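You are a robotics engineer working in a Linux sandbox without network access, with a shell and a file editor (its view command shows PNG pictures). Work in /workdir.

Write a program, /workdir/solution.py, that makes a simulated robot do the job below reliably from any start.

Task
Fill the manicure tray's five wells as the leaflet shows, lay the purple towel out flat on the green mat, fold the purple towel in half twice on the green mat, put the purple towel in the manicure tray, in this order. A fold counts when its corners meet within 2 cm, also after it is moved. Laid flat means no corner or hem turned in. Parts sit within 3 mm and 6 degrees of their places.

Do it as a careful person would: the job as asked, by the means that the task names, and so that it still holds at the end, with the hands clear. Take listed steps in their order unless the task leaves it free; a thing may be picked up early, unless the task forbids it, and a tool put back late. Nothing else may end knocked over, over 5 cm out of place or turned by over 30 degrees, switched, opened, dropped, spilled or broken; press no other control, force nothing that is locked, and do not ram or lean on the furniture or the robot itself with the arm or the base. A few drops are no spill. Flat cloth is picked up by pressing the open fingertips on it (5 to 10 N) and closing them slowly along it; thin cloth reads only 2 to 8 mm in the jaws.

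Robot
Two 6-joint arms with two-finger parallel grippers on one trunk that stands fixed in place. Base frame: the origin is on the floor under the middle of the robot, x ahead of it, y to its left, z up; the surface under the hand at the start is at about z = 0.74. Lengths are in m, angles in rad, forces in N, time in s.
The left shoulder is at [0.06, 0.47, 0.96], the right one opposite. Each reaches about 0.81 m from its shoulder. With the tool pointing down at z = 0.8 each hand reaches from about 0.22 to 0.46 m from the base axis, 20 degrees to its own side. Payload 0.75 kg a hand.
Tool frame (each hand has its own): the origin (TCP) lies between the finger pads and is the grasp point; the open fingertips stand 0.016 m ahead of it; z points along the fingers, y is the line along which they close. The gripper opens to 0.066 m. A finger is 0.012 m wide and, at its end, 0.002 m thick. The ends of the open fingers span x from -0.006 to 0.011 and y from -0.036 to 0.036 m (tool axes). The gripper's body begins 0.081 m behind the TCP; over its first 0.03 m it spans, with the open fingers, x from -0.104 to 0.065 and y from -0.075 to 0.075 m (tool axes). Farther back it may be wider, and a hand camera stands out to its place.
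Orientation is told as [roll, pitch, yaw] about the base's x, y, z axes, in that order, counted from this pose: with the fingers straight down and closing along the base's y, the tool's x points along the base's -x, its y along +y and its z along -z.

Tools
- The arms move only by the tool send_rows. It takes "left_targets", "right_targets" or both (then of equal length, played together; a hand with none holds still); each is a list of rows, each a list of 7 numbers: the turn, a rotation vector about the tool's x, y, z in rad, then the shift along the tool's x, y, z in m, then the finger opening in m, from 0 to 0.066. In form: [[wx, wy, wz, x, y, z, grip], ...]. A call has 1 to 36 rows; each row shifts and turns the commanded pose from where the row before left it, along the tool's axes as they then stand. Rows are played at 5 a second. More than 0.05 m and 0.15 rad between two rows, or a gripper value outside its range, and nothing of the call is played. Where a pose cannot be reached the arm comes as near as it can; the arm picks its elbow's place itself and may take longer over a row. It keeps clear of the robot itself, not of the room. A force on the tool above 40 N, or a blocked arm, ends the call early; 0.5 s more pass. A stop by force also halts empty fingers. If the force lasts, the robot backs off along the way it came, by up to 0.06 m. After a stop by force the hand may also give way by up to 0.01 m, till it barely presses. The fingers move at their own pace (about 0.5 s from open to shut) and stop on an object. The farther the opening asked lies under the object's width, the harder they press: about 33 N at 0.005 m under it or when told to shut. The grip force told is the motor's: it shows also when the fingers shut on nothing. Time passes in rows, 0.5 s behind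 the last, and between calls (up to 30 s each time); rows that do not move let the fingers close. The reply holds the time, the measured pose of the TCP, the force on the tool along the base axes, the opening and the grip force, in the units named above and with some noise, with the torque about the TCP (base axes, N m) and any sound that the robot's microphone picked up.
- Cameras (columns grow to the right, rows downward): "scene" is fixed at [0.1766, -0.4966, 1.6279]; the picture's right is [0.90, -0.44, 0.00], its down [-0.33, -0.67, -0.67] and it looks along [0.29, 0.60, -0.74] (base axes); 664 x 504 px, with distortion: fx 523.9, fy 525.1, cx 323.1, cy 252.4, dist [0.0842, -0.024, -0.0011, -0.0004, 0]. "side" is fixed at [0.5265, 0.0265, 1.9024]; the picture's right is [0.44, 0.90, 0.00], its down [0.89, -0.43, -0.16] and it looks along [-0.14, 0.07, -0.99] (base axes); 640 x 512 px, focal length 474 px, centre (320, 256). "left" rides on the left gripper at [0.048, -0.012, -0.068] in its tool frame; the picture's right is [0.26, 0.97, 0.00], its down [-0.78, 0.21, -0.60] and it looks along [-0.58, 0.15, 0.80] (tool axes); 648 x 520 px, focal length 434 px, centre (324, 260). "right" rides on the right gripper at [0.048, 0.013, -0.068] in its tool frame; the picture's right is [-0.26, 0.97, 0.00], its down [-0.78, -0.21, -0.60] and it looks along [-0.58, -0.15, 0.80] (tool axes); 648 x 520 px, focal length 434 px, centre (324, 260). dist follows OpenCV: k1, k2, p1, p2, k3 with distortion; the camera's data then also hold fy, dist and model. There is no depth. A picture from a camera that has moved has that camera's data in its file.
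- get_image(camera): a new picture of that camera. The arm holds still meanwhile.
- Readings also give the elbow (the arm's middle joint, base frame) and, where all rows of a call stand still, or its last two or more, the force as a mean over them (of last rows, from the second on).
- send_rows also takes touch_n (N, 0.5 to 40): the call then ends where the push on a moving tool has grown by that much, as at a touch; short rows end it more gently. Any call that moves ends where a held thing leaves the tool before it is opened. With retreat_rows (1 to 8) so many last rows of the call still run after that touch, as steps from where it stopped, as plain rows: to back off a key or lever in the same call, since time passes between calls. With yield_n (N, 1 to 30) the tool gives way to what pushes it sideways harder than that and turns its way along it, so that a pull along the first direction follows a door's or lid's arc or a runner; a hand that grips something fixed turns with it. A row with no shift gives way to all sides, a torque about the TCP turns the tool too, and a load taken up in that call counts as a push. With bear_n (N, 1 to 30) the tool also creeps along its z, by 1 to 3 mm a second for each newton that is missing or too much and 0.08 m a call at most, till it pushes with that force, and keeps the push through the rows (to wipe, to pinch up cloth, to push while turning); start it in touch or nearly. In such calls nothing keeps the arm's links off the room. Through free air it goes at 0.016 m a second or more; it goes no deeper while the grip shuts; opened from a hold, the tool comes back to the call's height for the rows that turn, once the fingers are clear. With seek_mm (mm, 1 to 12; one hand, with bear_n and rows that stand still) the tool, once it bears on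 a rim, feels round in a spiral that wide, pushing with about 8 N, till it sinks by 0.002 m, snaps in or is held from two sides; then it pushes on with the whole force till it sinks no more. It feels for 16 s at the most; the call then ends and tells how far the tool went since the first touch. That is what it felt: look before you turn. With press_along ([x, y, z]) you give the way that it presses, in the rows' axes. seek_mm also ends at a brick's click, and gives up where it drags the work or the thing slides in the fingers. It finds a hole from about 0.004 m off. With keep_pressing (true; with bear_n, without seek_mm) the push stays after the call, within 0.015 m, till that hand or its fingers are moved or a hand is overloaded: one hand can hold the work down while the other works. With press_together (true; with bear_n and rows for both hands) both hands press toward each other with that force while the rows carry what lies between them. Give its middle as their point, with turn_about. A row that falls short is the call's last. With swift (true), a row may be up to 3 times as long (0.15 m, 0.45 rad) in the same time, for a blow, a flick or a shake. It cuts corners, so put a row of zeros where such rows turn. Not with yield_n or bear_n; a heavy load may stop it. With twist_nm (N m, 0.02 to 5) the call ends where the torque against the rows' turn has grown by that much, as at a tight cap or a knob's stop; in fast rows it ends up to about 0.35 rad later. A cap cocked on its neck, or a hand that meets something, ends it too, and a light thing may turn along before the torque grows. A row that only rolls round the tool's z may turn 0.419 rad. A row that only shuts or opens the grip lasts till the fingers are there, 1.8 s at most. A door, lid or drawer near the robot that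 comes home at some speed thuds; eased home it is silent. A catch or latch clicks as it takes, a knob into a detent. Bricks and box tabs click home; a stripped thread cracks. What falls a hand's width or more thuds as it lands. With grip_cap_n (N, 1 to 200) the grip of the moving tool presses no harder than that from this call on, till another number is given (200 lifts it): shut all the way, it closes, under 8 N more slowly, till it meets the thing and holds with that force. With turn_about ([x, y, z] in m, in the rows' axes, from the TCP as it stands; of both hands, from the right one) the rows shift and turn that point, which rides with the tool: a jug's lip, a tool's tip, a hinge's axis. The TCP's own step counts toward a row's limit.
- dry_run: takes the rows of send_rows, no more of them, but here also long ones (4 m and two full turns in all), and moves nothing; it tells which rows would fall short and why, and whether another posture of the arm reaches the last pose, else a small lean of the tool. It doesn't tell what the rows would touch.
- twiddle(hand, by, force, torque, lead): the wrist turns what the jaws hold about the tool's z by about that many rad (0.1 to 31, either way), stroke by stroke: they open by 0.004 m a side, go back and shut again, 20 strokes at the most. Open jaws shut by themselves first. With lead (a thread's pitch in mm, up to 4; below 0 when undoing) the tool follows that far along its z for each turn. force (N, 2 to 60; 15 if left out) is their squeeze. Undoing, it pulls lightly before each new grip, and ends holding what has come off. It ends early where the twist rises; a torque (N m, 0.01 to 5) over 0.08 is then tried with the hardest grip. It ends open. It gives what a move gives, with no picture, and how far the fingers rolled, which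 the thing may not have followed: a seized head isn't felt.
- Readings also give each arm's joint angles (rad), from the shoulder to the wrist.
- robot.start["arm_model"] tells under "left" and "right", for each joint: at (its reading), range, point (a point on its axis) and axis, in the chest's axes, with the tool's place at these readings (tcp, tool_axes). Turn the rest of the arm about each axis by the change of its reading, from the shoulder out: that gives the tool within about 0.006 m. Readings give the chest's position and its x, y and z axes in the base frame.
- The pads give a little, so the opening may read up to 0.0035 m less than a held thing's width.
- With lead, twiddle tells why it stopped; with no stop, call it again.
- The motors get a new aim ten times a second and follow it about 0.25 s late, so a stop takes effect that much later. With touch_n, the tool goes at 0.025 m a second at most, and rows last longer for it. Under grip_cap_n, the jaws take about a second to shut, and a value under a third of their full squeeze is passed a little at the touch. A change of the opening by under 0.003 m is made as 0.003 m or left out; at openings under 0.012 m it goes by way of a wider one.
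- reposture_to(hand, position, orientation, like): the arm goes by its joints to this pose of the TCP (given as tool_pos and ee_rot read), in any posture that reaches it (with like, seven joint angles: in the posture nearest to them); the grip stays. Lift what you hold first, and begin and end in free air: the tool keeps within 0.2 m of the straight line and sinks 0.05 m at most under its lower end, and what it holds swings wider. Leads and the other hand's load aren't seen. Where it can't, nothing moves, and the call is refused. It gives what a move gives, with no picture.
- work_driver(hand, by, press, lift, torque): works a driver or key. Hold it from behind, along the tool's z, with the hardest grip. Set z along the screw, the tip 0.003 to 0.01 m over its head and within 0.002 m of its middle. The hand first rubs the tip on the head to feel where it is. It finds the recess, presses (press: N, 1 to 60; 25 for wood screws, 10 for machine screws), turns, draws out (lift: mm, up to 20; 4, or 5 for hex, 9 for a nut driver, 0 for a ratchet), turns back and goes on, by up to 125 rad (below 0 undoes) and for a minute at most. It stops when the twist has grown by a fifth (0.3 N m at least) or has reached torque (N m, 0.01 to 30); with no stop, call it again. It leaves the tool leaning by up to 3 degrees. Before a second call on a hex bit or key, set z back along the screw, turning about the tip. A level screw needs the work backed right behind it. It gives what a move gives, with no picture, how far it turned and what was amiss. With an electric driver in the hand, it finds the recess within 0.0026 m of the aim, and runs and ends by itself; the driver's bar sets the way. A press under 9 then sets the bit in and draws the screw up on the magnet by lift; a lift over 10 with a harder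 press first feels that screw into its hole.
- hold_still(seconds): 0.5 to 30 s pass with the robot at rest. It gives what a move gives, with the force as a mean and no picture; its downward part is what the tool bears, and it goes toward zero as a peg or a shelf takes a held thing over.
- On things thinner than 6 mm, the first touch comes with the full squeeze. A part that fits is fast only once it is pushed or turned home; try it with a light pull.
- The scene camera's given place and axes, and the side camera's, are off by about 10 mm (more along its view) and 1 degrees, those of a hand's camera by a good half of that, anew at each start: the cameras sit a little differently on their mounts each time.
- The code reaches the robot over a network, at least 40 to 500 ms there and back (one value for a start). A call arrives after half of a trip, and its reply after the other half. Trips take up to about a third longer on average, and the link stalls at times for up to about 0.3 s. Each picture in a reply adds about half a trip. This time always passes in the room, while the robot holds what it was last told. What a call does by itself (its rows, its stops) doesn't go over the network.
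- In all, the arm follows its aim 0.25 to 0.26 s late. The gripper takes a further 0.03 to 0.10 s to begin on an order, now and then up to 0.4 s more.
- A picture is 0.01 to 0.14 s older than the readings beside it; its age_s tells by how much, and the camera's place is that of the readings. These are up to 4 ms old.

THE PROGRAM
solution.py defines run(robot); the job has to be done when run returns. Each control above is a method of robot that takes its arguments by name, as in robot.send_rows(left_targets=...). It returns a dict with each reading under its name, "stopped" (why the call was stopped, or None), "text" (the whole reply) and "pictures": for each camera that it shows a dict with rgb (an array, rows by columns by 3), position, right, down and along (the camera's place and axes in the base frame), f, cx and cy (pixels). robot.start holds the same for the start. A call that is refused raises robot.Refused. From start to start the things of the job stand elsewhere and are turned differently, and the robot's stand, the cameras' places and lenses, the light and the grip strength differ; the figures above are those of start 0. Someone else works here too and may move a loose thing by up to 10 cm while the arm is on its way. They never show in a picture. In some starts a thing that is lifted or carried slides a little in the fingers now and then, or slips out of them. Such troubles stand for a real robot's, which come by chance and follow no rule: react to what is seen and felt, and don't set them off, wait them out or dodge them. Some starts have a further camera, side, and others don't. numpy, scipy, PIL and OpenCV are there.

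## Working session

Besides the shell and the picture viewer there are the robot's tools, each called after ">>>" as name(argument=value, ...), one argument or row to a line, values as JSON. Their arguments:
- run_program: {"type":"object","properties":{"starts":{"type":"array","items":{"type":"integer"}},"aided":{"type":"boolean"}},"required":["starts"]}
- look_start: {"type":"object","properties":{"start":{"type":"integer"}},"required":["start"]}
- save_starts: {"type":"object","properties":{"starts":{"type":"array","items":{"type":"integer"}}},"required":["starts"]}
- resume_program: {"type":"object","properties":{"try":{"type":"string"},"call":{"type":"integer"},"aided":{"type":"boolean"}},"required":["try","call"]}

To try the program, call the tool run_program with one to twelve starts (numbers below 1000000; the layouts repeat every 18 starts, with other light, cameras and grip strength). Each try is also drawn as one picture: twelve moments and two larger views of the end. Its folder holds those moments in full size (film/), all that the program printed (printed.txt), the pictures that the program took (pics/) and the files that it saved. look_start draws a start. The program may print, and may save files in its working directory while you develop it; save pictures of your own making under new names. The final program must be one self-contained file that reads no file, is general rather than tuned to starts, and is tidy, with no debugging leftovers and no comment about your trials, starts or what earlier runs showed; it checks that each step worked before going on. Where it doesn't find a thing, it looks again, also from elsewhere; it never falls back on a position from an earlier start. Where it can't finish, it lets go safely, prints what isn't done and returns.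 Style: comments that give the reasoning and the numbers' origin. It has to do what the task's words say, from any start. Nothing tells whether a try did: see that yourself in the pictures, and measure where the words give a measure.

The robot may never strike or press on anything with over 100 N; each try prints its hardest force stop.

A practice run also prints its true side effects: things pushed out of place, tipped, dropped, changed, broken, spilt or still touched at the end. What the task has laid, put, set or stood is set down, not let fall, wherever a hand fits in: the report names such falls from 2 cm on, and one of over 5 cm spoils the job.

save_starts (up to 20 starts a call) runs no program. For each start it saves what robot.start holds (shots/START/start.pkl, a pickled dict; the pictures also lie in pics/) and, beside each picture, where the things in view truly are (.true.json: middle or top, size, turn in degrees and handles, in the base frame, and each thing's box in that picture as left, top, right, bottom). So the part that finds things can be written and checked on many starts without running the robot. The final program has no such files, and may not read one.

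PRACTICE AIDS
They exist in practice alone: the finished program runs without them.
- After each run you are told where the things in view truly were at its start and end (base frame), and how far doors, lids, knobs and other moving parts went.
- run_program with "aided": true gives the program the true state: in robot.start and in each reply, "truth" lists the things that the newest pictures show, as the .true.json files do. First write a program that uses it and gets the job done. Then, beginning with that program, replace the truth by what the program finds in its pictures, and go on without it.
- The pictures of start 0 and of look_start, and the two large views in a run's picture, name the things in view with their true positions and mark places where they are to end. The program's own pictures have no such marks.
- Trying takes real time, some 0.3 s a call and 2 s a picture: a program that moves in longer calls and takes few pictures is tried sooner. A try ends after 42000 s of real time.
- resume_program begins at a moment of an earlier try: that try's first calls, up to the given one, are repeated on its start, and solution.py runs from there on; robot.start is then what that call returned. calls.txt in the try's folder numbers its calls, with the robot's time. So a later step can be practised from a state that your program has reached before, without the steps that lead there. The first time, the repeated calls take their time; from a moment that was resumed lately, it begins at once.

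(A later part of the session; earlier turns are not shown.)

```bash
cd /workdir && cat src/g_filling.py
```

```text
# ======================================================================================
# Step 1: filling the wells
# ======================================================================================

# The grasps that are weighed: from which side of the part the hand comes, and how far it leans
# from the part's axis. The strong leans reach far wells and stand a fallen part up again; those
# beyond 1 rad only serve to move one as it lies.
BEARINGS = np.arange(24) * np.pi / 12
LEANS = np.array([0.0, 0.2, 0.4, 0.55, 0.7, 0.82, -0.2, -0.4, -0.55, -0.7, -0.82, -0.97, -1.25, -1.57, 1.57, 1.9, 2.2])
PAD = np.array([FINGER_MIDDLE, 0.0, 0.008])   # the point of the tool that goes on the part's axis
APPROACH = 0.065                              # the last stretch to a grasp runs along the fingers
SET_DOWN = 0.004                              # a command this much too deep presses with 2 to 3 N
PART_GRIP = 22                                # N; firm, and yet kind to thin plastic and foam
# Where to aim, try after try, in mm outward from the arm and to its left. A part that misses its
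# well is pushed outward by the yielding arm, so the first try is a little on the near side.
AIMS = np.array([(-0.5, 0), (-2, 0), (1, 0), (-0.7, 1.5), (-0.7, -1.5), (-3.3, 0), (-0.5, 0)]) / 1000
SURE = 0.5                                    # credit above which a fit is believed; empty ground gets under 0.4


def grasp_on(part, bearing, lean):
    """A tool pose in the part's frame."""
    R = tool_axes(bearing, lean, bearing)
    return Pose(UP * (part.grip_z - PAD[2]) - R @ PAD, R)


def fit_held(views, part, tool, holds, looseness):
    """Fit a part in the jaws. It is taken to sit as in the first of the holds, unless another pose fits clearly better."""
    def fit(held, swung, slide, swing):
        x, y, z = tool.R.T
        pivot = tool.R @ (held.p - PAD)
        guess = (tool @ held).nudged(np.r_[swung * y, np.cross(swung * y, pivot)])
        # It slides and swings in the plane of the jaws, and little otherwise.
        modes = [np.r_[0, 0, 0, shift] for shift in (slide * x, 0.001 * y, slide * z)]
        modes += [swing * np.r_[axis, np.cross(axis, pivot)] for axis in (0.4 * x, y, 0.4 * z)]
        if not part.square:   # a turn about its own axis does not show
            modes = [mode - np.r_[guess.R[:, 2] * (mode[:3] @ guess.R[:, 2]), 0, 0, 0] for mode in modes]
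        return fit_part(views, part, [guess], modes)

    pose, credit = fit(holds[0], 0.0, 0.0015 * looseness, 0.02 * looseness)
    others = [fit(holds[0], 0.0, 0.004, 0.08)]
    if max(credit, others[0][1]) < 0.75:   # a true fit mostly gets more
        others += [fit(held, swung, 0.003, 0.1) for held in holds for swung in (0, -0.2, 0.2, -0.4, 0.4)]
    merits = [other_credit - credit - 0.04 - 6 * norm(other.p - pose.p) for other, other_credit in others]
    return others[np.argmax(merits)] if max(merits) > 0 else (pose, credit)


class Filling:
    """Brings the five parts into their wells, by way of the mat where one grasp will not do."""

    def __init__(self, bench):
        self.bench, self.rig = bench, bench.rig
        self.label_known = set()

    def well(self, part):
        return self.bench.tray @ part.well

    def run(self):
        self.find_parts(self.bench.survey(), PARTS)
        waiting = list(PARTS)
        while waiting:
            part = self.next_of(waiting)
            self.seat(part)
            waiting.remove(part)

    def next_of(self, waiting):
        """The next part in the leaflet's order, unless it would bar the hand's way to another one's well."""
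        places, ease = self.bench.places, {}
        for part in waiting:
            self.bench.places = {**places, part: self.well(part)}
            ease[part] = min([max(self.ratings(side, other, self.well(other)).max() for side in SHOULDER)
                              for other in waiting if other is not part], default=np.inf)
            self.bench.places = places
            if ease[part] > 0.5:
                break
        return max(ease, key=ease.get)

    def seat(self, part):
        """Move a part, in as many goes as it takes, until it is seen in its well."""
        for _ in range(16):
            try:
                if self.bench.loads:   # still in the hand after a setback: set it down for a new grip
                    self.put(next(iter(self.bench.loads)), part, direct=False)
                if self.seated(part, self.locate(part)):
                    return
                self.put(self.pick(part), part)
            except Setback as setback:
                print(f"{part.name}: {setback}")
                self.recover()
        raise Failure(f"the {part.name} could not be put in its well")

    def seated(self, part, pose):
        # A part that is down in its well is held within 1 mm by it; one on the brim stands 14 mm
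        # higher or leans. The bounds lie in between, with room for the error of the fit.
        off = self.well(part).inv() @ pose
        askew = part in self.label_known and abs(heading(off.R[:, 0])) > 0.08   # 6 degrees less the error of reading
        return norm(off.p[:2]) < 0.004 and off.p[2] < 0.006 and off.R[2, 2] > np.cos(0.1) and not askew

    def recover(self):
        for side in SHOULDER:
            if side in self.bench.loads and not self.holds(side):
                part, held = self.bench.loads.pop(side)
                self.bench.places[part] = Pose(self.bench.ground((self.rig.tool(side) @ held).p), np.eye(3))
                self.label_known.discard(part)
            if side in self.bench.loads:
                self.bench.loads[side] = (self.bench.loads[side][0], self.possible_holds(side)[0])
            rise = 0.025 if side in self.bench.loads else max(0.0, TRAVEL_Z - self.rig.aim[side].p[2])
            self.rig.move(side, self.rig.aim[side].shifted(UP * rise), 0.02)
            self.rig.refresh_command(side)
            if side not in self.bench.loads:
                self.rig.set_jaws({side: [OPEN]})

    def put_down(self):
        """Set whatever is still in a hand down on the mat, just as it hangs."""
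        for side, (part, held) in list(self.bench.loads.items()):
            aim, spot = self.rig.aim[side], self.bench.mat.outer([-0.12, -0.18 * MIRROR[side], MAT_Z - TABLE_Z])
            tool = Pose(spot, turn_z(heading(outward(side, spot)) - heading(outward(side, aim.p))) @ aim.R)
            tool = tool.shifted(UP * (MAT_Z - (tool @ held).outer(part.skin)[:, 2].min()))
            self.bench.travel({side: tool.shifted(UP * 0.04)})
            self.rig.move(side, tool, 0.004)
            self.release(side, tool @ held)

    def holds(self, side):
        return self.rig.width(side) > 0.006

    def possible_holds(self, side):
        """The held part's poses in the tool's frame, slid down ever farther, that agree with the jaws' opening."""
        part, held = self.bench.loads[side]
        tips = np.arange(min(held.inner(PAD)[2], part.height) + PAD[2] - TIP, part.height, 0.006)
        misfit = np.abs(part.width_at(tips) - self.rig.width(side))
        return [held.ahead(tips[0] - tip) for tip in tips[misfit < misfit.min() + 0.005]]

    # ---- finding ----

    def find_parts(self, views, parts):
        self.bench.find_heap(views)
        spots = self.bench.ground(Grid(*WORK_AREA, 0.005).xy.reshape(-1, 2))
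        local = self.bench.mat.inner(spots)
        spots = spots[(local[:, 0] > TABLE_FRONT - 0.02) & (local[:, 1] < WALL_Y) & (local[:, 1] > OTHER_KIT[1][1])]
        for part in parts:
            well = self.well(part)
            pose, credit = fit_part(best_views(views, well.outer(part.middle), 4), part, [well], loose_modes(0.001))
            if credit < 0.7:
                pose, credit = max((pose, credit), search_part(views, part, spots), key=lambda fit: fit[1])
            self.bench.places.pop(part, None)
            self.label_known.discard(part)
            if credit > 0.35:
                self.bench.places[part] = pose

    def nearer_arm(self, point):
        return min(SHOULDER, key=lambda side: norm(point - SHOULDER[side]))

    def close_view(self, point, offsets, distance=0.2):
        """A picture of a point from near by, turned from the arm's own direction by one of the offsets."""
        side = self.nearer_arm(point)
        for farther in (0.0, 0.04, 0.09, 0.16):
            for offset in offsets:
                tool = self.bench.viewpoint(side, point, heading(outward(side, point)) + offset, distance + farther,
                                            lean=0.35 * np.cos(offset))
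                if tool:
                    self.make_way(side, tool)
                    self.bench.travel({side: tool}, self.bench.low_height(side, tool), rest=1)
                    return [self.rig.look(side)]
        return []

    def make_way(self, side, tool):
        other = OTHER[side]
        if self.bench.apart(side, tool) < 0.15 or MIRROR[other] * self.rig.aim[other].p[1] > -0.2:
            self.bench.travel({other: self.bench.hub(other)})

    def locate(self, part):
        """The part's pose from close up. If it is not where it was, the whole bench is searched."""
        for search in range(3):
            if search or part not in self.bench.places:
                self.find_parts(self.bench.sweep(), PARTS if search < 2 else [part])
            guess = self.bench.places.get(part)
            if guess is None:
                continue
            middle = guess.outer(UP * part.height / 2)
            views = self.close_view(middle, (0.8, 0.4, 0.0)) + self.close_view(middle, (-0.8, -0.4, 1.4))
            if not self.bench.register(views) and not search:
                continue
            pose, credit = fit_resting(views, part, guess, 0.003)
            cocked = [pose.nudged(np.r_[0.3 * axis, 0, 0.004 * left_of(axis), 0.006]) for axis in circle(6)]
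            tilted, tilted_credit = fit_part(views, part, [pose] + cocked * int(credit < 0.75), loose_modes(0.003, 0.1, 0.15))
            if tilted_credit > credit + 0.15 and tilted.R[2, 2] < np.cos(0.08):
                pose, credit = tilted, tilted_credit
            if credit > SURE:
                if part.label and upright(pose):
                    pose = self.turn_to_label(views, part, pose)
                self.bench.places[part] = pose
                return pose
        raise Setback("it is nowhere to be seen")

    def turn_to_label(self, views, part, pose):
        """The pose with its x axis on the label; looks from more sides until an edge of that shows."""
        middle = pose.outer(UP * part.height / 2)
        angle, doubt = read_label(views, part, pose)
        for offsets in ((2.3, 2.0, 1.7), (-2.3, -2.0, -1.7)):
            if doubt < 0.06:
                break
            views = views + self.close_view(middle, offsets)
            angle, doubt = read_label(views, part, pose)
        if doubt < 0.06 or part not in self.label_known:
            pose = Pose(pose.p, pose.R @ turn_z(angle))
        if doubt < 0.06:
            self.label_known.add(part)
        return pose

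    # ---- planning ----

    def rate(self, side, part, pose, grasp):
        """How good a grasp is with the part at a pose; minus infinity if it cannot be had."""
        tool = pose @ grasp
        before = tool.ahead(-APPROACH)
        if abs(tool.R[2, 1]) > 0.2 or tool.R[2, 2] > -0.5:   # jaws must close level, and come from above
            return -np.inf
        if not all(reachable(side, stop, 0.02) for stop in (tool, before, tool.shifted(UP * 0.08))):
            return -np.inf
        if not self.bench.allows(side, tool):
            return -np.inf
        stops = (tool, tool.ahead(-0.02), tool.shifted(UP * 0.025), before)
        body = self.bench.gap(np.vstack([arm_points(side, stop) for stop in stops[::3]]), [part])
        jaws = self.bench.gap(np.vstack([stop.outer(jaw_points(part.grip_width + 0.01)) for stop in stops]),
                              [part, "tray"], ground=False)
        squeeze = max(0.004 - body, 0.001 - jaws, 0.0)   # the shapes are drawn a few millimetres too large
        if squeeze > 0.005:
            return -np.inf
        q = joints_for(side, tool)
        lean = np.arccos(-tool.R[2, 2].clip(-1, 1))
        return (min(body / 0.02, 1) + 1.5 * min(jaws / 0.012, 1) - 0.6 * lean ** 2 - 0.03 * q[5] ** 2 - 0.1 * q[3] ** 2
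                + 0.3 * reachable(side, tool, 0.045) - 3 * max(0.4 - q[4], 0.0) - 400 * squeeze)

    def ratings(self, side, part, pose):
        """`rate` for all bearings (rows) and leans (columns)."""
        table = np.full((len(BEARINGS), len(LEANS)), -np.inf)
        if norm(pose.p - SHOULDER[side]) < 0.8:
            for i in range(0, len(BEARINGS), len(BEARINGS) // 4 if part.square else 1):
                table[i] = [self.rate(side, part, pose, grasp_on(part, BEARINGS[i], lean)) for lean in LEANS]
        return table

    def stages(self, part):
        """Free spots on the mat, where both arms reach, for setting a part down in between."""
        mat = self.bench.mat
        spots = [at_height(xy, MAT_Z) for xy in Grid((0.34, -0.04), (0.52, 0.21), 0.04).xy.reshape(-1, 2)]
        spots = [spot for spot in spots if np.all(np.abs(mat.inner(spot))[:2] < LANDMARKS["mat"][:2] / 2 - 0.035)]
        spots.sort(key=lambda spot: norm(spot[:2] - [0.38, 0.1])
                   - 4 * min(0.07, self.bench.gap(spot + 0.03 * at_height(circle(8), 1), [part], ground=False)))
        return [Pose(spot, np.eye(3)) for spot in spots[:1] + spots[2:8:5]]

    def plan(self, part, now, direct=True):
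        """Given each arm's ratings of the grasps as things are: (side, index of the grasp, where to put it)."""
        def best_move(tables, pose, there, spins):
            """The best (worth, side, index, goal) with the part turned at `pose` by one of the spins."""
            moves = [(-np.inf,)]
            for side in tables:
                for spin in spins:
                    total = tables[side] + np.roll(there[side], -spin, axis=0)
                    moves.append((total.max(), side, np.unravel_index(total.argmax(), total.shape),
                                  Pose(pose.p, pose.R @ turn_z(BEARINGS[spin]))))
            return max(moves, key=lambda move: move[0])

        count = len(BEARINGS)
        well = self.well(part)
        at_well = {side: self.ratings(side, part, well) for side in SHOULDER}
        easiest = max(table.max() for table in at_well.values())
        if easiest == -np.inf:
            raise Failure(f"no hand gets to the well of the {part.name}")
        alike = range(0, count, count if part.label else count // 4 if part.square else 1)
        best = best_move(now, well, at_well, alike if direct else ())
        for stage in self.stages(part):
            if best[0] > max(table.max() for table in now.values()) + easiest - 1.0:
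                break
            at_stage = {side: self.ratings(side, part, stage) for side in SHOULDER}
            for spin in range(count):
                first = best_move(now, stage, at_stage, [spin])
                onward = best_move({side: np.roll(at_stage[side], -spin, axis=0) for side in SHOULDER},
                                   well, at_well, alike)[0]
                # A stage adds two ratings of 2.8 at best, and the handling counts against it. One
                # from which the well is not to be had yet is still better than none.
                best = max(best, (first[0] + max(onward, -10) - 6.3, *first[1:]), key=lambda move: move[0])
        if best[0] < -50:   # it lies so that it cannot be stood up, and has to be laid another way round first
            for stage in self.stages(part)[:2]:
                at_stage = {side: self.ratings(side, part, stage) for side in SHOULDER}
                for posture in lying_postures(part)[::2]:
                    there = {side: self.ratings(side, part, stage @ posture) for side in SHOULDER}
                    first = best_move(now, stage @ posture, there, range(count))
                    onward = best_move(there, stage, at_stage, range(count))[0]
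                    best = max(best, (first[0] + onward, *first[1:]), key=lambda move: move[0])
        if best[0] == -np.inf:
            raise Setback("no way to take hold of it was found")
        return best[1:]

    def opening_at(self, part, tool):
        """The widest opening that leaves the fingers clear of the neighbours."""
        for opening in np.linspace(OPEN, part.grip_width + 0.008, 7):
            jaws = np.vstack([tool.ahead(-back).outer(jaw_points(opening)) for back in (0, 0.015, 0.03)])
            if self.bench.gap(jaws, [part, "tray"], ground=False) > min(0.008, (opening - part.grip_width) / 2):
                break
        return opening

    # ---- handling ----

    def pick(self, part):
        bench, rig = self.bench, self.rig
        pose = bench.places[part]
        side, (i, j), _ = self.plan(part, {side: self.ratings(side, part, pose) for side in SHOULDER})
        tool = pose @ grasp_on(part, BEARINGS[i], LEANS[j])
        start = tool.ahead(-APPROACH - max(0.0, part.height - part.grip_z - 0.01)).shifted(UP * 0.015)
        self.make_way(side, tool)
        bench.travel({side: start}, bench.low_height(side, start))
        # Someone may have moved the part meanwhile, so look before and after going down round it.
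        rig.creep({side: start.blend(tool, 0.3)}, [1.0])
        self.expect(side, part, pose)
        rig.set_jaws({side: [self.opening_at(part, tool)]})
        rig.creep({side: tool}, [0.45, 0.8, 1.0])
        self.expect(side, part, pose)
        rig.set_jaws({side: [0.0]}, grip_cap_n=PART_GRIP)
        # The jaws centre the part between them and square it up.
        held = rig.tool(side).inv() @ bench.places.pop(part)
        bench.loads[side] = (part, held.shifted([0, -held.outer(UP * part.grip_z)[1], 0]))
        if not self.holds(side):
            raise Setback("the jaws closed on nothing")
        rig.trim[side][5] = max(rig.trim[side][5], 0.0) + 0.008   # friction now works the other way
        rig.move(side, tool.shifted(UP * 0.03), 0.015)
        return side

    def expect(self, side, part, pose):
        seen, support = fit_outline([self.rig.look(side)], part, pose, loose_modes(0.002, 0.03))
        if support < 0.45 or norm(seen.p - pose.p) > 0.006:
            raise Setback("it is no longer where it was")

    def watch_post(self, side, tool, point):
        """Where the other hand sees a held part from, as nearly across the holding hand's view as it can."""
        other = OTHER[side]
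        bearing = heading(outward(other, point))
        for distance in np.arange(0.24, 0.8, 0.04):
            post = self.bench.viewpoint(other, point, bearing, distance, lean=0.4, other=tool)
            if post:
                return post
        return self.bench.hub(other, bearing)

    def measure_hold(self, side, looseness=1.0):
        """See with both hand cameras how the part sits in the jaws. Returns its pose."""
        if not self.holds(side):
            raise Setback("it slipped out of the fingers")
        part, holds = self.bench.loads[side][0], self.possible_holds(side)
        views = [self.rig.look(camera) for camera in SHOULDER]
        if not self.bench.register(views) and norm(self.rig.aim[side].p - self.bench.tray.p) < 0.25:
            self.rig.move(side, self.rig.aim[side].shifted(UP * 0.03))
            self.find_parts(self.bench.sweep(), [other for other in PARTS if other is not part])
            raise Setback("the tray is no longer where it was")
        tool = self.rig.tool(side)
        pose, credit = fit_held(views, part, tool, holds, looseness)
        if credit > 0.4:
            self.bench.loads[side] = (part, tool.inv() @ pose)
        return tool @ self.bench.loads[side][1]

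    def put(self, side, part, direct=True):
        """Carry the held part to its well, or to a stage on the way, and set it down there."""
        bench = self.bench
        held = bench.loads[side][1]
        likeness = np.array([[np.trace(grasp_on(part, bearing, lean).R @ held.R) for lean in LEANS]
                             for bearing in BEARINGS])
        goal = self.plan(part, {side: 1000 * (likeness - likeness.max())}, direct)[2]
        in_tray = bench.tray.inv() @ goal
        in_well = norm(in_tray.p - part.well.p) < 1e-3
        start = self.holding_at(side, goal, 0.09)
        self.make_way(side, start)
        bench.travel({side: start}, bench.low_height(side, start), step=0.025)
        bench.travel({OTHER[side]: self.watch_post(side, self.holding_at(side, goal, 0.035), goal.p + UP * 0.05)})
        if in_well:
            pose = self.insert(side, in_tray)
        else:
            self.rig.creep({side: self.holding_at(side, goal, 0.03)}, [0.6, 1.0])
            self.measure_hold(side)
            self.rig.creep({side: self.holding_at(side, goal, 0.012)}, [1.0])
            self.rig.move(side, self.holding_at(side, goal, -SET_DOWN), 0.004, rest=1)
            pose = self.rig.tool(side) @ bench.loads[side][1]
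        self.release(side, Pose(at_height(pose.p, goal.p[2]), turn_z(heading(pose.R[:, 0])) if upright(goal) else pose.R))

    def holding_at(self, side, goal, height):
        """The tool pose that has the held part this high above a goal."""
        return goal.shifted(UP * height) @ self.bench.loads[side][1].inv()

    def insert(self, side, in_tray):
        """Lower the held part into its well; where it hangs on the brim, rise and aim a little aside."""
        rig = self.rig

        def above(height):
            goal = self.bench.tray @ in_tray
            aside = turn_z(heading(outward(side, goal.p))) @ at_height(aim, 0.0)
            tool = self.holding_at(side, goal.shifted(aside), 0.0)
            if not attainable(side, rig.cal.reading_for(side, tool)) or self.bench.gap(arm_points(side, tool)) < -0.004:
                raise Setback("it has shifted in the fingers")
            return tool.shifted(UP * height)

        for aim in AIMS:
            rig.move(side, above(0.085), 0.015)
            # Stages are long and the last trim is gentle, since a joint that turns back lags anew.
            rig.creep({side: above(0.05)}, [0.55, 1.0])
            self.measure_hold(side)
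            rig.move(side, above(0.032), 0.015)
            rig.retrim(side, 0.6)
            self.measure_hold(side, 0.4)
            rig.move(side, above(0.006), 0.004, rest=1)
            if rig.miss(side)[5] < -0.003:   # a few small circles and twists work it off the chamfer
                ring = [above(0.005).nudged(0.003 * np.array([0, 0, 20 * x * y, x, y, 0])) for x, y in circle(12)]
                rig.follow({side: ring + [above(0.005)]}, 0.002, rest=1)
            rig.move(side, above(-SET_DOWN), 0.004, rest=1)
            if rig.miss(side)[5] > -SET_DOWN - 0.007:
                pose = self.measure_hold(side)
                if norm(self.bench.tray.inner(pose.p) - in_tray.p) < 0.008 and upright(pose):
                    return pose
        raise Setback("it did not go down into its well")

    def release(self, side, pose):
        part, _ = self.bench.loads.pop(side)
        self.bench.places[part] = pose
        tool = self.rig.aim[side]
        self.rig.set_jaws({side: [part.grip_width + 0.004, self.opening_at(part, tool)]})
        self.rig.trim[side][5] += 0.008
        self.rig.move(side, tool.ahead(-APPROACH - max(0.0, part.height - part.grip_z - 0.01)), 0.012)
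        self.rig.move(side, self.rig.aim[side].shifted(UP * 0.03), grips={side: OPEN})
```

```bash
cd /workdir && cat exp/f2.py && FROM=065 python3 - < exp/f2.py | cut -c1-200 | head -90; cat sum.sh res.sh
```

```text
import re,glob,os,numpy as np
for d in sorted(glob.glob('runs/*')):
    if d[5:8]<os.environ.get('FROM','065') or not os.path.exists(d+'/notes.txt'): continue
    L=open(d+'/notes.txt').read().split('\n');on=0
    for l in L:
        if 'RESULT hand' in l: hand=l.split()[-1]
        if 'RESULT fold1' in l: f1=re.search(r'A (\S+) B (\S+)',l).groups()
        if 'CKPT fold_across' in l: on=1;W={};hi=None;n=l.split()[0][1:]
        if on:
            m=re.search(r'   (down|shut|up|high|laid) l w(\S+) nip\[(.*?)\] miss\[(.*?)\]',l)
            if m: W[m[1]]=(m[2],np.array(m[3].split(),int),m[4].split())
            if 'footprint' in l:
                C=np.array([c.split(',') for c in l.split('|')[1].split()[:4]],int)
                if hi is None: hi=C;o=np.argsort(C[:,2])[2:]
                last=C
            if 'oblong' in l:
                on=0;o=o[np.argsort(last[o,2])];a=[i for i in range(4) if i not in o]
                print(d[5:].replace('start',''),n,hand,'f1',*f1,'w',*[W[k][0] for k in('shut','up','high','laid')],'down z',W['down'][1][2],'x',W['down'][1][0],'hiB',hi[o[1]]-hi[o[0]],'nip-B2',W['high'][1]-hi[o[0]],'B',(last[o[1]]-last[o[0]])[:2],'B2-A',(last[o[0]]-last[a].mean(0))[:2].round().astype(int),'z',last[o,2])
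065_11 358 +1 f1 4,1 10,1 w 8.1 7.7 6.6 6.4 down z -1 x 453 hiB [ 23  17 -19] nip-B2 [ 43  -9 -23] B [ 5 18] B2-A [  3 -13] z [19 25]
065_14 384 +1 f1 3,1 5,3 w 10.6 8.1 7.3 7.3 down z 4 x 468 hiB [ 18  49 -30] nip-B2 [ 48  13 -23] B [ 1 15] B2-A [ 6 -4] z [16 24]
065_17 489 -1 f1 5,2 6,2 w 8.9 8.5 7.6 7.3 down z -1 x 377 hiB [  5   5 -11] nip-B2 [ 49 -14 -16] B [ 3 15] B2-A [-7 -5] z [24 26]
065_17 666 -1 f1 6,-2 8,3 w 7.3 7.3 6.6 6.4 down z 0 x 379 hiB [ 2  1 -9] nip-B2 [ 45 -12 -25] B [ 6 17] B2-A [-5 -6] z [24 29]
065_28 424 +1 f1 9,0 6,3 w 9.8 6.5 6.2 6.2 down z 4 x 415 hiB [ 13  63 -14] nip-B2 [ 45  37 -21] B [ 1 16] B2-A [ 0 -7] z [20 28]
065_32 494 -1 f1 0,0 8,3 w 11.9 7.0 5.5 5.5 down z 5 x 459 hiB [ 10  -2 -13] nip-B2 [ 45 -15 -19] B [ 8 16] B2-A [ 0 -7] z [21 28]
065_34 432 +1 f1 2,-3 5,-1 w 11.9 9.3 9.6 9.0 down z 7 x 403 hiB [ 17  18 -11] nip-B2 [ 51   2 -18] B [ 2 23] B2-A [ 22 -22] z [18 31]
065_34 659 -1 f1 3,-2 3,1 w 7.8 6.4 6.1 6.1 down z 7 x 403 hiB [ 17  28 -31] nip-B2 [ 50   3 -27] B [ 5 17] B2-A [  6 -20] z [16 32]
065_34 933 -1 f1 3,1 4,4 w 11.9 7.8 5.2 5.2 down z 7 x 398 hiB [ 26  20 -20] nip-B2 [ 46  -7 -20] B [ 9 22] B2-A [ 3 -8] z [20 38]
065_7 417 +1 f1 9,-5 2,-5 w 10.2 9.2 9.0 9.2 down z 5 x 390 hiB [ 10   5 -11] nip-B2 [ 52  -4 -17] B [ 8 22] B2-A [ 2 -2] z [26 28]
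065_7 602 -1 f1 8,3 8,7 w 6.8 6.2 6.2 6.0 down z 5 x 379 hiB [ 11  39 -13] nip-B2 [ 47  24 -26] B [ 6 16] B2-A [-2 -8] z [16 27]
066_36 424 -1 f1 5,0 8,2 w 11.0 9.1 8.9 9.1 down z 4 x 380 hiB [  5   6 -11] nip-B2 [ 38 -16 -22] B [ 5 17] B2-A [-4 -6] z [25 30]
066_36 630 -1 f1 10,0 6,3 w 10.1 7.7 7.2 6.7 down z 5 x 381 hiB [  5   8 -15] nip-B2 [ 46 -11 -26] B [ 5 18] B2-A [-6 -5] z [17 30]
066_36 791 +1 f1 5,-4 8,2 w 7.9 6.0 6.2 4.8 down z 5 x 380 hiB [15 11 -8] nip-B2 [ 49  10 -23] B [14 31] B2-A [ 2 -9] z [23 33]
066_36 988 -1 f1 5,3 12,3 w 8.6 6.7 6.7 6.7 down z 5 x 375 hiB [22  1 13] nip-B2 [ 41 -12  -3] B [19 27] B2-A [-6 -8] z [21 31]
066_38 419 -1 f1 4,2 5,5 w 10.6 9.9 9.7 9.7 down z 2 x 463 hiB [-10  -6  19] nip-B2 [ 34 -23   6] B [ -2 -16] B2-A [4 9] z [29 29]
066_38 569 -1 f1 4,0 2,0 w 6.9 6.2 6.0 6.0 down z 2 x 464 hiB [  8 -10  -6] nip-B2 [ 48 -13 -13] B [ 0 33] B2-A [ -2 -11] z [20 30]
066_38 748 +1 f1 -1,-2 5,3 w 10.8 9.0 7.1 7.1 down z 2 x 458 hiB [ 18  52 -28] nip-B2 [ 44  25 -28] B [-2 18] B2-A [ 14 -21] z [23 25]
066_38 924 +1 f1 3,-3 7,-1 w 9.2 8.3 8.5 8.3 down z 2 x 459 hiB [  4   8 -15] nip-B2 [ 54  12 -20] B [ 0 35] B2-A [ 4 -5] z [21 27]
066_39 559 +1 f1 3,-2 1,-1 w 9.7 7.9 4.3 4.3 down z 4 x 455 hiB [  8  45 -10] nip-B2 [ 49  24 -15] B [ 2 24] B2-A [10  0] z [22 29]
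066_39 941 -1 f1 4,5 1,5 w 7.6 6.5 5.0 4.7 down z 4 x 454 hiB [  8  -7 -16] nip-B2 [ 42 -17  -5] B [-21  51] B2-A [ 41 -17] z [20 38]
066_39 1115 +1 f1 5,-6 4,-1 w 9.7 7.6 7.6 7.6 down z 4 x 460 hiB [ 24  23 -11] nip-B2 [51 -7 -8] B [ 6 25] B2-A [22 -5] z [26 28]
066_40 496 +1 f1 6,-2 3,2 w 9.8 8.8 8.9 8.9 down z 6 x 405 hiB [15 15 -3] nip-B2 [ 48  -2 -13] B [ 8 25] B2-A [8 8] z [27 38]
066_40 686 +1 f1 3,-3 -4,-2 w 8.4 6.2 6.2 4.6 down z 6 x 421 hiB [ 33  34 -24] nip-B2 [53 -8 -9] B [-5 21] B2-A [-6  2] z [24 29]
066_40 879 +1 f1 4,-4 4,-3 w 8.2 7.0 6.4 6.5 down z 6 x 394 hiB [17 53 -7] nip-B2 [ 40  31 -18] B [ 3 27] B2-A [ 7 12] z [20 30]
066_41 407 -1 f1 3,3 5,6 w 7.3 5.5 5.1 5.1 down z 4 x 405 hiB [-1 22  1] nip-B2 [ 36  30 -27] B [ 3 15] B2-A [-5 -6] z [18 23]
066_41 616 +1 f1 1,-3 2,-1 w 8.6 7.1 6.2 6.0 down z 5 x 410 hiB [ 1 75 -9] nip-B2 [ 28  36 -24] B [-5 25] B2-A [ 14 -14] z [19 29]
066_41 842 -1 f1 5,-2 2,-1 w 7.9 4.6 4.4 4.4 down z 5 x 404 hiB [  9  17 -18] nip-B2 [ 44  -2 -27] B [ 4 29] B2-A [-3  2] z [23 32]
066_41 1076 -1 f1 3,0 4,8 w 8.9 7.5 7.3 6.4 down z 4 x 402 hiB [15  6  3] nip-B2 [ 42 -15 -16] B [ 4 14] B2-A [ 2 -4] z [27 29]
066_42 404 -1 f1 15,-1 12,2 w 10.1 8.5 6.4 6.4 down z 5 x 385 hiB [11 -2 -7] nip-B2 [ 48 -19 -13] B [ 9 16] B2-A [-4 -2] z [27 28]
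066_42 628 -1 f1 -6,5 9,7 w 5.9 5.7 5.7 5.7 down z 5 x 386 hiB [ 18  30 -18] nip-B2 [ 55   8 -20] B [12 13] B2-A [-4 -4] z [25 28]
066_42 863 -1 f1 16,4 18,3 w 7.4 6.3 6.2 6.0 down z 5 x 384 hiB [ 21   3 -17] nip-B2 [ 50 -20 -21] B [15 16] B2-A [-10  -2] z [15 27]
072_7 25 +1 f1 10,6 11,4 w 6.0 4.4 4.4 4.4 down z 5 x 388 hiB [ 27  16 -12] nip-B2 [ 58  -7 -18] B [10 14] B2-A [-4 -4] z [23 25]
073_7 26 +1 f1 8,11 17,7 w 6.4 5.6 4.4 4.4 down z 5 x 381 hiB [20 50  6] nip-B2 [ 45  36 -14] B [12 13] B2-A [  0 -13] z [18 25]
074_7 25 +1 f1 13,6 10,2 w 6.2 4.4 4.2 4.4 down z 5 x 381 hiB [ 45  22 -21] nip-B2 [ 55 -11 -18] B [ 9 19] B2-A [-2  2] z [24 25]
075_37 640 -1 f1 4,9 8,10 w 8.1 6.7 6.5 6.5 down z 6 x 404 hiB [-12 -23  13] nip-B2 [ 33 -15 -11] B [-6 -9] B2-A [6 8] z [29 29]
075_37 834 +1 f1 1,8 6,10 w 9.2 6.5 6.2 6.2 down z 6 x 396 hiB [ 21  51 -13] nip-B2 [ 44  28 -19] B [5 7] B2-A [ 1 12] z [21 33]
075_37 992 +1 f1 0,8 7,8 w 8.9 6.2 6.2 6.2 down z 6 x 399 hiB [25 39 -5] nip-B2 [ 52  17 -14] B [6 7] B2-A [ 0 12] z [26 33]
075_37 1203 -1 f1 5,8 27,13 w 8.4 6.2 5.9 6.2 down z 6 x 393 hiB [ 31  25 -20] nip-B2 [ 44  12 -25] B [24 11] B2-A [ 5 13] z [25 33]
075_43 533 +1 f1 -1,6 8,8 w 8.6 6.2 6.2 6.0 down z 5 x 379 hiB [ 23  55 -13] nip-B2 [ 46  29 -18] B [7 5] B2-A [ 4 14] z [19 30]
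075_43 718 +1 f1 8,9 9,10 w 8.0 6.4 6.2 6.2 down z 5 x 381 hiB [22 44 -5] nip-B2 [ 53  22 -13] B [ 2 13] B2-A [ 2 -1] z [24 27]
075_44 385 +1 f1 4,2 8,5 w 10.5 9.2 7.3 7.0 down z 3 x 410 hiB [ 19  63 -15] nip-B2 [ 37  34 -23] B [ 3 19] B2-A [ 3 -7] z [22 33]
075_44 596 +1 f1 14,-3 7,1 w 10.8 10.3 10.3 10.3 down z 3 x 409 hiB [ 9 21 -8] nip-B2 [ 53   4 -20] B [-3 21] B2-A [ 1 -3] z [21 29]
075_44 876 -1 f1 14,5 -3,7 w 7.0 6.2 5.9 5.9 down z 3 x 421 hiB [  5  37 -14] nip-B2 [ 51  12 -28] B [-2 14] B2-A [-3 -8] z [10 27]
075_45 384 -1 f1 6,6 9,7 w 7.6 7.0 6.0 6.0 down z 3 x 410 hiB [ 14   6 -29] nip-B2 [ 48  -7 -25] B [ 4 14] B2-A [ -8 -10] z [23 30]
075_45 627 +1 f1 2,11 11,10 w 8.0 6.8 6.6 6.6 down z 3 x 413 hiB [ 30  53 -15] nip-B2 [ 55  28 -16] B [8 6] B2-A [ 2 -3] z [23 31]
075_45 919 +1 f1 2,5 7,6 w 6.8 6.0 5.6 5.6 down z 3 x 410 hiB [ 26  30 -17] nip-B2 [ 53   8 -20] B [ 3 11] B2-A [ 16 -12] z [19 29]
075_46 393 +1 f1 -2,6 7,8 w 8.0 6.0 5.7 5.7 down z 4 x 415 hiB [ 22  57 -12] nip-B2 [ 56  25 -20] B [-21  27] B2-A [26 -8] z [29 43]
075_46 603 -1 f1 -8,12 20,13 w 6.0 6.0 5.7 5.7 down z 4 x 411 hiB [28 38 -6] nip-B2 [ 56  22 -15] B [19  3] B2-A [4 2] z [21 29]
075_46 787 -1 f1 22,10 33,9 w 7.0 6.3 5.7 5.7 down z 6 x 412 hiB [ 35  24 -12] nip-B2 [ 55  14 -18] B [30 13] B2-A [-14 -10] z [24 32]
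075_46 945 -1 f1 -5,1 -29,5 w 6.7 6.0 5.7 5.7 down z 4 x 417 hiB [-12  41 -20] nip-B2 [ 24   5 -35] B [-29  11] B2-A [29  1] z [25 29]
075_47 449 -1 f1 8,5 22,9 w 6.4 6.4 6.4 6.4 down z 3 x 454 hiB [ 37  18 -16] nip-B2 [ 50   1 -20] B [17 20] B2-A [ -2 -10] z [16 26]
075_47 634 +1 f1 -1,4 9,4 w 8.8 6.4 6.4 6.4 down z 3 x 451 hiB [ 29  36 -15] nip-B2 [ 50  10 -10] B [15 -4] B2-A [ 2 12] z [21 24]
075_47 843 -1 f1 -10,10 10,12 w 7.6 6.0 6.0 6.0 down z 3 x 454 hiB [ 25  23 -24] nip-B2 [ 48   0 -15] B [ 6 10] B2-A [  1 -14] z [17 30]
075_47 1078 +1 f1 -1,4 8,4 w 10.0 8.4 8.0 8.0 down z 3 x 446 hiB [30 33 -6] nip-B2 [ 44   3 -14] B [7 6] B2-A [ 6 26] z [22 29]
075_48 367 -1 f1 8,8 20,6 w 8.7 7.0 6.7 7.0 down z 4 x 412 hiB [ 28  27 -18] nip-B2 [ 58   9 -25] B [18 13] B2-A [-3 -8] z [26 32]
075_48 573 +1 f1 1,6 5,7 w 8.4 6.2 5.9 5.9 down z 4 x 415 hiB [28 38 -6] nip-B2 [ 58   7 -20] B [-4 17] B2-A [ 20 -15] z [20 23]
075_48 732 +1 f1 4,5 6,5 w 8.1 6.2 5.9 6.2 down z 4 x 415 hiB [ 24  28 -14] nip-B2 [ 56  -1 -19] B [-9 18] B2-A [22 -6] z [23 24]
075_48 918 +1 f1 2,4 6,6 w 8.1 6.2 5.9 5.9 down z 4 x 405 hiB [19 50 -9] nip-B2 [ 53  24 -18] B [3 9] B2-A [3 9] z [26 28]
075_49 707 -1 f1 1,9 15,7 w 6.6 5.9 5.9 5.9 down z 6 x 387 hiB [ 30  42 -17] nip-B2 [ 59  10 -19] B [10 12] B2-A [ 8 -4] z [24 30]
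075_49 938 -1 f1 17,8 13,8 w 7.0 6.6 6.3 6.3 down z 6 x 381 hiB [11 39 -3] nip-B2 [ 45  25 -20] B [13 11] B2-A [ 6 -6] z [17 25]
075_49 1166 +1 f1 8,-1 10,3 w 8.0 6.3 5.9 5.9 down z 6 x 382 hiB [ 27  54 -12] nip-B2 [ 54  23 -15] B [ 1 14] B2-A [12 -8] z [18 23]
#!/bin/sh
cd /workdir; for r in runs/$1_*; do echo "== $r"; grep -h 'RESULT\|##' $r/notes.txt | sed 's/|.*//; s/\[[0-9]* [0-9]*s v[0-9]*\]//; s/RESULT//; s/## towel://; s/Not done.*/NOT DONE/; s/Done:.*/DONE/' | tr -s ' ' | tr '\n' ';' | sed 's/ hand /\n /g' | cut -c1-420; echo; done
#!/bin/sh
# res.sh n : result lines of the n newest runs
cd /workdir; for d in $(ls runs | tail -$1); do echo $d; grep "RESULT\|Error\|Setback\|##$2" runs/$d/notes.txt | cut -c1-190; done
```

```bash
cd /workdir && cat exp/e17.py; nproc; free -m
```

```text
P=dict(SK=0.,INS=.02,RID=.036,KEEP=1,DY=0.,F2=0,SKL=None,ST=0,TW=0.,EZ=.02,LN=-.5,OX=0.,TAIL=0.)
def fold1(self,corners):
    def carry(stops, lean, **options):
        hands.carry({side: [at_height([max(x, NEAREST), end[1]+dy] - INWARD[side] * span / 2, MAT_Z + z) for x, z, dy in stops]
                     for side in SHOULDER}, {side: -sk[side]*P['KEEP']+P['TW'] for side in SHOULDER},
                    {side: 0.3 * INWARD[side] + [lean, 0.0] for side in SHOULDER}, **options)
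    hands, mat = self.hands, self.bench.mat.p
    end = np.array([max(mat[0] - 0.025, 0.46), mat[1] + 0.015])
    away, along = axes_of(corners);sk=dict(right=P['SK'],left=P['SK'] if P['SKL'] is None else P['SKL'])
    middles = {"right": corners[:2].mean(axis=0), "left": corners[2:].mean(axis=0)}
    hands.pinch({side: hands.ridge_plan(side, middle + P['OX']*away + MIRROR[side] * (P['INS'] * along), towards(heading(away)-sk[side]))._replace(opening=P['RID']) for side, middle in middles.items()})
    span = norm(hands.nip("left") - hands.nip("right")) - 0.003;D=P['DY']
    carry([(corners[:, 0].mean(), 0.16,0), (end[0] - 0.24, 0.175,D)], 0.0, step=0.02, rest=2)
    hands.spy("hung", SHOULDER)
    carry([(end[0] - 0.21, 0.135,D), (end[0] - 0.13, 0.1,D*.6), (end[0] - 0.06, 0.06,D*.3), (end[0]-P['TAIL'], P['EZ'],0)], P['LN'], step=0.012)
    if P['TAIL']: carry([(end[0],P['EZ'],0)],P['LN'],step=.012)
    hands.let_go({side: np.array([1.0, 0.0]) for side in SHOULDER})
    strip = self.see(end + [[-0.14, -0.2], [0, -0.2], [0, 0.2], [-0.14, 0.2]], 0.36, MAT_Z + 1.5 * LAYER)
    return strip.quad()
@spied
def run(robot):
    VERB.clear()
    L=open('/workdir/queue.txt').read().strip().split('\n');open('/workdir/queue.txt','w').write('\n'.join(L[1:]));note('RESULT VAR',L[0]);P.update(eval('dict(%s)'%L[0]))
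    b,tag,ex=restore(robot);t=Towel(b);q=ex['q']
    ORDER[0]=truthc(b);_hand(t,q)
    q=fold1(t,q);result(t,'fold1',q)
    if P['F2']:
        q=t.fold_across(q)
        if P['F2']>1: t.stow(*t.even_out(q))
SPYPICS=['hung']
2
               total        used        free      shared  buff/cache   available
Mem:            3984         343        3674          13         179        3640
Swap:              0           0           0
```

```bash
cd /workdir && cat exp/vc.py; cat show.py; ls runs/*/log.pkl | tail -40 | tr '\n' ' '; df -h /workdir | tail -1; grep -n "LANDMARKS =" -A3 src/*.py; grep -n "TABLE_FRONT =\|MAT_Z =" src/*.py
```

```text
import re,glob,os,numpy as np
from scipy.spatial.distance import pdist
norm=lambda v:np.linalg.norm(v,axis=-1)
def est(F):
    if len(F)==0: return 99,None
    high=F[F[:,2]>F[:,2].max()-4];top=high[high[:,:2].sum(1).argmax()]
    off=(F-top)[:,:2]
    rest=F[(norm(off)>10)|(off.sum(1)<-3)][:,:2]
    if not len(rest): return 99,None
    second=rest[:,1].max()+6*(np.ptp(rest,axis=0).max()<4)
    A0=np.array([rest[:,0].mean()+5,rest[:,1].min()+second-top[1]+18])
    return pdist(np.vstack([rest,top[:2],A0])).max(),A0
for d in sorted(glob.glob('runs/*')):
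    if d[5:8]<os.environ.get('FROM','065') or not os.path.exists(d+'/notes.txt'): continue
    for l in open(d+'/notes.txt'):
        if 'SPREAD' in l: T=np.array([c.split(',') for c in l.split('|')[1].split()],int);tag=l.split()[4]
        if '] corners' in l:
            F=np.array([c.split(',') for c in l.split('corners')[1].split()],float).reshape(-1,3)
            e,A0=est(F)
            if pdist(T[:,:2]).max()<27 or e<22: print(d[5:].replace('start',''),tag,'true %.0f est %.1f raw %.1f'%(pdist(T[:,:2]).max(),e,pdist(F[:,:2]).max() if len(F)>1 else 0),len(F),'A0',T[0,:2],A0 if A0 is None else A0.round())
"""show.py run cols scale idx... : logged views with overlays"""
import sys,os
from dev import *
G={};exec(lib(),G);globals().update({k:v for k,v in G.items() if k[:2]!='__'})
def draw(v):
    e=v.e;im=v.bgr.copy()
    fr={k:Pose(at_height(e['x'][e['slot'][k]],.74),turn_z(e['x'][e['slot'][k]][2])) for k in LANDMARKS}
    if os.environ.get('T'):
        mark_landmark(v,'tray',fr['tray'],.12)
        if 'tray' in v.marks: dots(im,v.project(v.pose.outer(v.marks['tray'])),(0,0,255),1)
        P=np.vstack([fr['tray'].outer(rect(np.zeros(3),LANDMARKS['tray'],0,.022,60))]+[fr['tray'].outer(at_height(p.well.p[:2]+(circle(4)*1.414 if p.square else circle(24))*(p.radius+.002),.022)) for p in PARTS])
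        dots(im,v.project(P),(255,255,0),1)
    if 'fit' in e:
        p=PARTS[e['fit'][0]];P=Pose(*e['fit'][1:3]);dots(im,v.project(P.outer(rim(v,p,P)[0])),(0,255,255),1)
    for pts,col in e.get('pts',[]): dots(im,v.project(np.array(pts)),col,3 if len(pts)<10 else 1)
    if os.environ.get('C') and 'purple towel' in e['truth']:
        for k,q in enumerate(v.project(np.array(e['truth']['purple towel']['own_corners']))):
            dots(im,q,(0,255,0),2);cv2.putText(im,str(k),tuple(np.clip(q+4,-99,999).astype(int).tolist()),0,.6,(0,255,0),2)
    return im
if __name__=='__main__':
    if os.path.exists('v/m.png'): os.remove('v/m.png')
    ims=[];lab=[]
    for a in sys.argv[3:]:
        if '_' in a: V=views_of(a.replace('_','_start'),G);r=a;continue
        for i in (range(*map(int,a.split(':'))) if ':' in a else [int(a)]):
            ims.append(draw(V[i]));lab.append(f'{r} {i} {V.log[i]["cam"]}')
    mont(ims,int(sys.argv[1]),'v/m.png',float(sys.argv[2]),lab)
runs/040_start5/log.pkl runs/041_start5/log.pkl runs/042_start5/log.pkl runs/044_start27/log.pkl runs/045_start31/log.pkl runs/046_start27/log.pkl runs/047_start31/log.pkl runs/048_start27/log.pkl runs/049_start27/log.pkl runs/050_start27/log.pkl runs/051_start27/log.pkl runs/052_start27/log.pkl runs/053_start27/log.pkl runs/055_start31/log.pkl runs/056_start31/log.pkl runs/057_start27/log.pkl runs/058_start27/log.pkl runs/059_start22/log.pkl runs/060_start31/log.pkl runs/061_start31/log.pkl runs/062_start31/log.pkl runs/063_start31/log.pkl runs/064_start31/log.pkl runs/067_start7/log.pkl runs/068_start7/log.pkl runs/069_start7/log.pkl runs/070_start7/log.pkl runs/071_start7/log.pkl runs/072_start7/log.pkl runs/073_start7/log.pkl runs/074_start7/log.pkl runs/075_start37/log.pkl runs/075_start43/log.pkl runs/075_start44/log.pkl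 runs/075_start45/log.pkl runs/075_start46/log.pkl runs/075_start47/log.pkl runs/075_start48/log.pkl runs/075_start49/log.pkl runs/076_start7/log.pkl /dev/vda        252G  3.7G   78G   5% /
src/c_calib.py:9:LANDMARKS = {"mat": np.array([0.369, 0.469, 0.0022]), "tray": np.array([0.275, 0.255, 0.0217])}
src/c_calib.py-10-
src/c_calib.py-11-# Cross sections of a finger in mm (z, x from, x to, y from, y to; y counts outward from the
src/c_calib.py-12-# jaw's face), fitted to the fingers' outline in the hand cameras.
src/a_kin.py:17:MAT_Z = TABLE_Z + 0.003                 # the mat is 3 mm thick
src/f_bench.py:11:TABLE_FRONT = -0.225        # the table's front edge
```

```bash
cd /workdir && grep -h "RESULT \(fold2\|even\|stow\|   \)\|##" runs/06[56]_*/notes.txt runs/075_*/notes.txt | grep -B1 -A1 "RESULT \(even\|stow\)" | cut -c1-150 | head -80
```

```text
[401 740s v137] RESULT      measured 18.2
[427 806s v143] RESULT stow A 90,1 B 10,11 B-A -36,-10 SPREAD 90 | 87,19,9 -3,18,12 1,3,16 10,14,23 | 175,47 158,217 17,205 turn 12
[433 816s v146] RESULT      measured 17.9
--
[425 830s v137] RESULT      measured 17.1
[453 904s v144] RESULT stow A 5,5 B -8,13 B-A 7,-4 SPREAD 16 | 6,17,9 1,12,13 15,3,19 6,17,30 | 147,28 147,209 -1,201 turn 2
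[459 916s v147] RESULT      measured 17.2
--
[463 998s v148] RESULT      measured 16.0
[491 1072s v155] RESULT stow A 8,7 B -5,14 B-A -2,-1 SPREAD 15 | 9,13,13 1,7,21 5,2,26 0,16,34 | 139,28 142,205 -2,205 turn 3
[497 1085s v158] RESULT      measured 14.9
--
[536 1059s v169] RESULT      measured 20.0
[559 1113s v173] RESULT even A 4,1 B 2,12 B-A 7,-3 SPREAD 12 | 1,10,6 -3,10,11 5,1,15 7,13,30 | 149,-3 147,193 2,193 turn 5
[565 1128s v176] RESULT      measured 16.3
[593 1196s v183] RESULT stow A 4,8 B 0,10 B-A 2,-7 SPREAD 16 | 3,16,9 0,8,13 4,0,14 3,10,29 | 145,14 145,202 1,203 turn -2
[599 1207s v186] RESULT      measured 10.0
--
[698 1220s v197] RESULT      measured 27.7
[718 1264s v199] RESULT even A 6,6 B -5,11 B-A 6,-26 SPREAD 35 | 2,27,7 -4,21,14 8,-7,9 3,4,24 | 149,1 147,189 3,173 turn 18
[724 1277s v202] RESULT      measured 35.2
--
[972 1732s v257] RESULT      measured 28.0
[992 1777s v259] RESULT even A 5,9 B 5,9 B-A 8,-12 SPREAD 21 | 2,24,6 -3,15,9 5,3,7 10,12,32 | 149,2 147,194 2,175 turn 13
[998 1790s v262] RESULT      measured 11.2
[1026 1855s v269] RESULT stow A -1,10 B -1,11 B-A 8,-12 SPREAD 24 | -2,24,9 0,14,11 7,1,12 6,12,32 | 151,18 149,204 2,207 turn -12
[1032 1867s v272] RESULT      measured 20.1
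--
[642 1173s v176] RESULT      measured 17.0
[672 1254s v184] RESULT stow A 3,7 B 3,10 B-A 2,-5 SPREAD 14 | 1,16,9 -2,8,13 0,1,16 3,12,33 | 148,7 148,197 0,202 turn -6
[678 1264s v187] RESULT      measured 12.4
--
[465 797s v145] RESULT      measured 17.1
[496 871s v152] RESULT stow A 14,-3 B -3,14 B-A -12,-2 SPREAD 21 | 16,5,9 3,9,10 -1,-2,24 -4,12,28 | 147,9 148,199 -1,186 turn -7
[502 884s v155] ## towel: its corners cannot be made out
--
[1115 2228s v285] RESULT      measured 14.1
[1146 2302s v293] RESULT stow A 0,8 B 3,11 B-A 9,-1 SPREAD 13 | -1,10,12 -1,2,21 6,-1,29 9,10,33 | 150,-2 148,198 2,202 turn -1
[1152 2313s v296] ## towel: its corners cannot be made out
--
[760 1353s v204] RESULT      measured 18.8
[784 1404s v207] RESULT even A 10,14 B -3,9 B-A 4,0 SPREAD 17 | 13,11,6 2,-3,6 13,-1,14 10,8,26 | 154,1 151,195 3,185 turn 6
[790 1417s v210] RESULT      measured 16.4
[822 1481s v218] RESULT stow A 12,12 B -7,8 B-A 1,1 SPREAD 17 | 14,15,9 1,3,10 12,6,18 4,14,28 | 155,17 149,207 6,208 turn -21
[828 1491s v221] RESULT      measured 13.8
--
[638 1212s v179] RESULT      measured 22.4
[665 1268s v184] RESULT even A -7,-22 B -10,9 B-A -14,-14 SPREAD 32 | 10,12,6 18,34,12 5,5,10 -5,13,35 | 142,0 144,192 -1,179 turn 3
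[671 1282s v187] RESULT      measured 14.4
[704 1358s v195] RESULT stow A 24,9 B -14,13 B-A -8,-11 SPREAD 28 | 29,22,9 5,13,9 17,0,9 2,13,23 | 146,21 150,197 -4,178 turn -10
[710 1371s v198] RESULT      measured 19.0
--
[925 1790s v247] RESULT      measured 15.0
[958 1874s v255] RESULT stow A 22,11 B -6,7 B-A -12,-8 SPREAD 28 | 28,26,9 6,15,9 8,9,11 2,16,33 | 146,19 146,201 0,203 turn -1
[964 1886s v258] RESULT      measured 15.8
```

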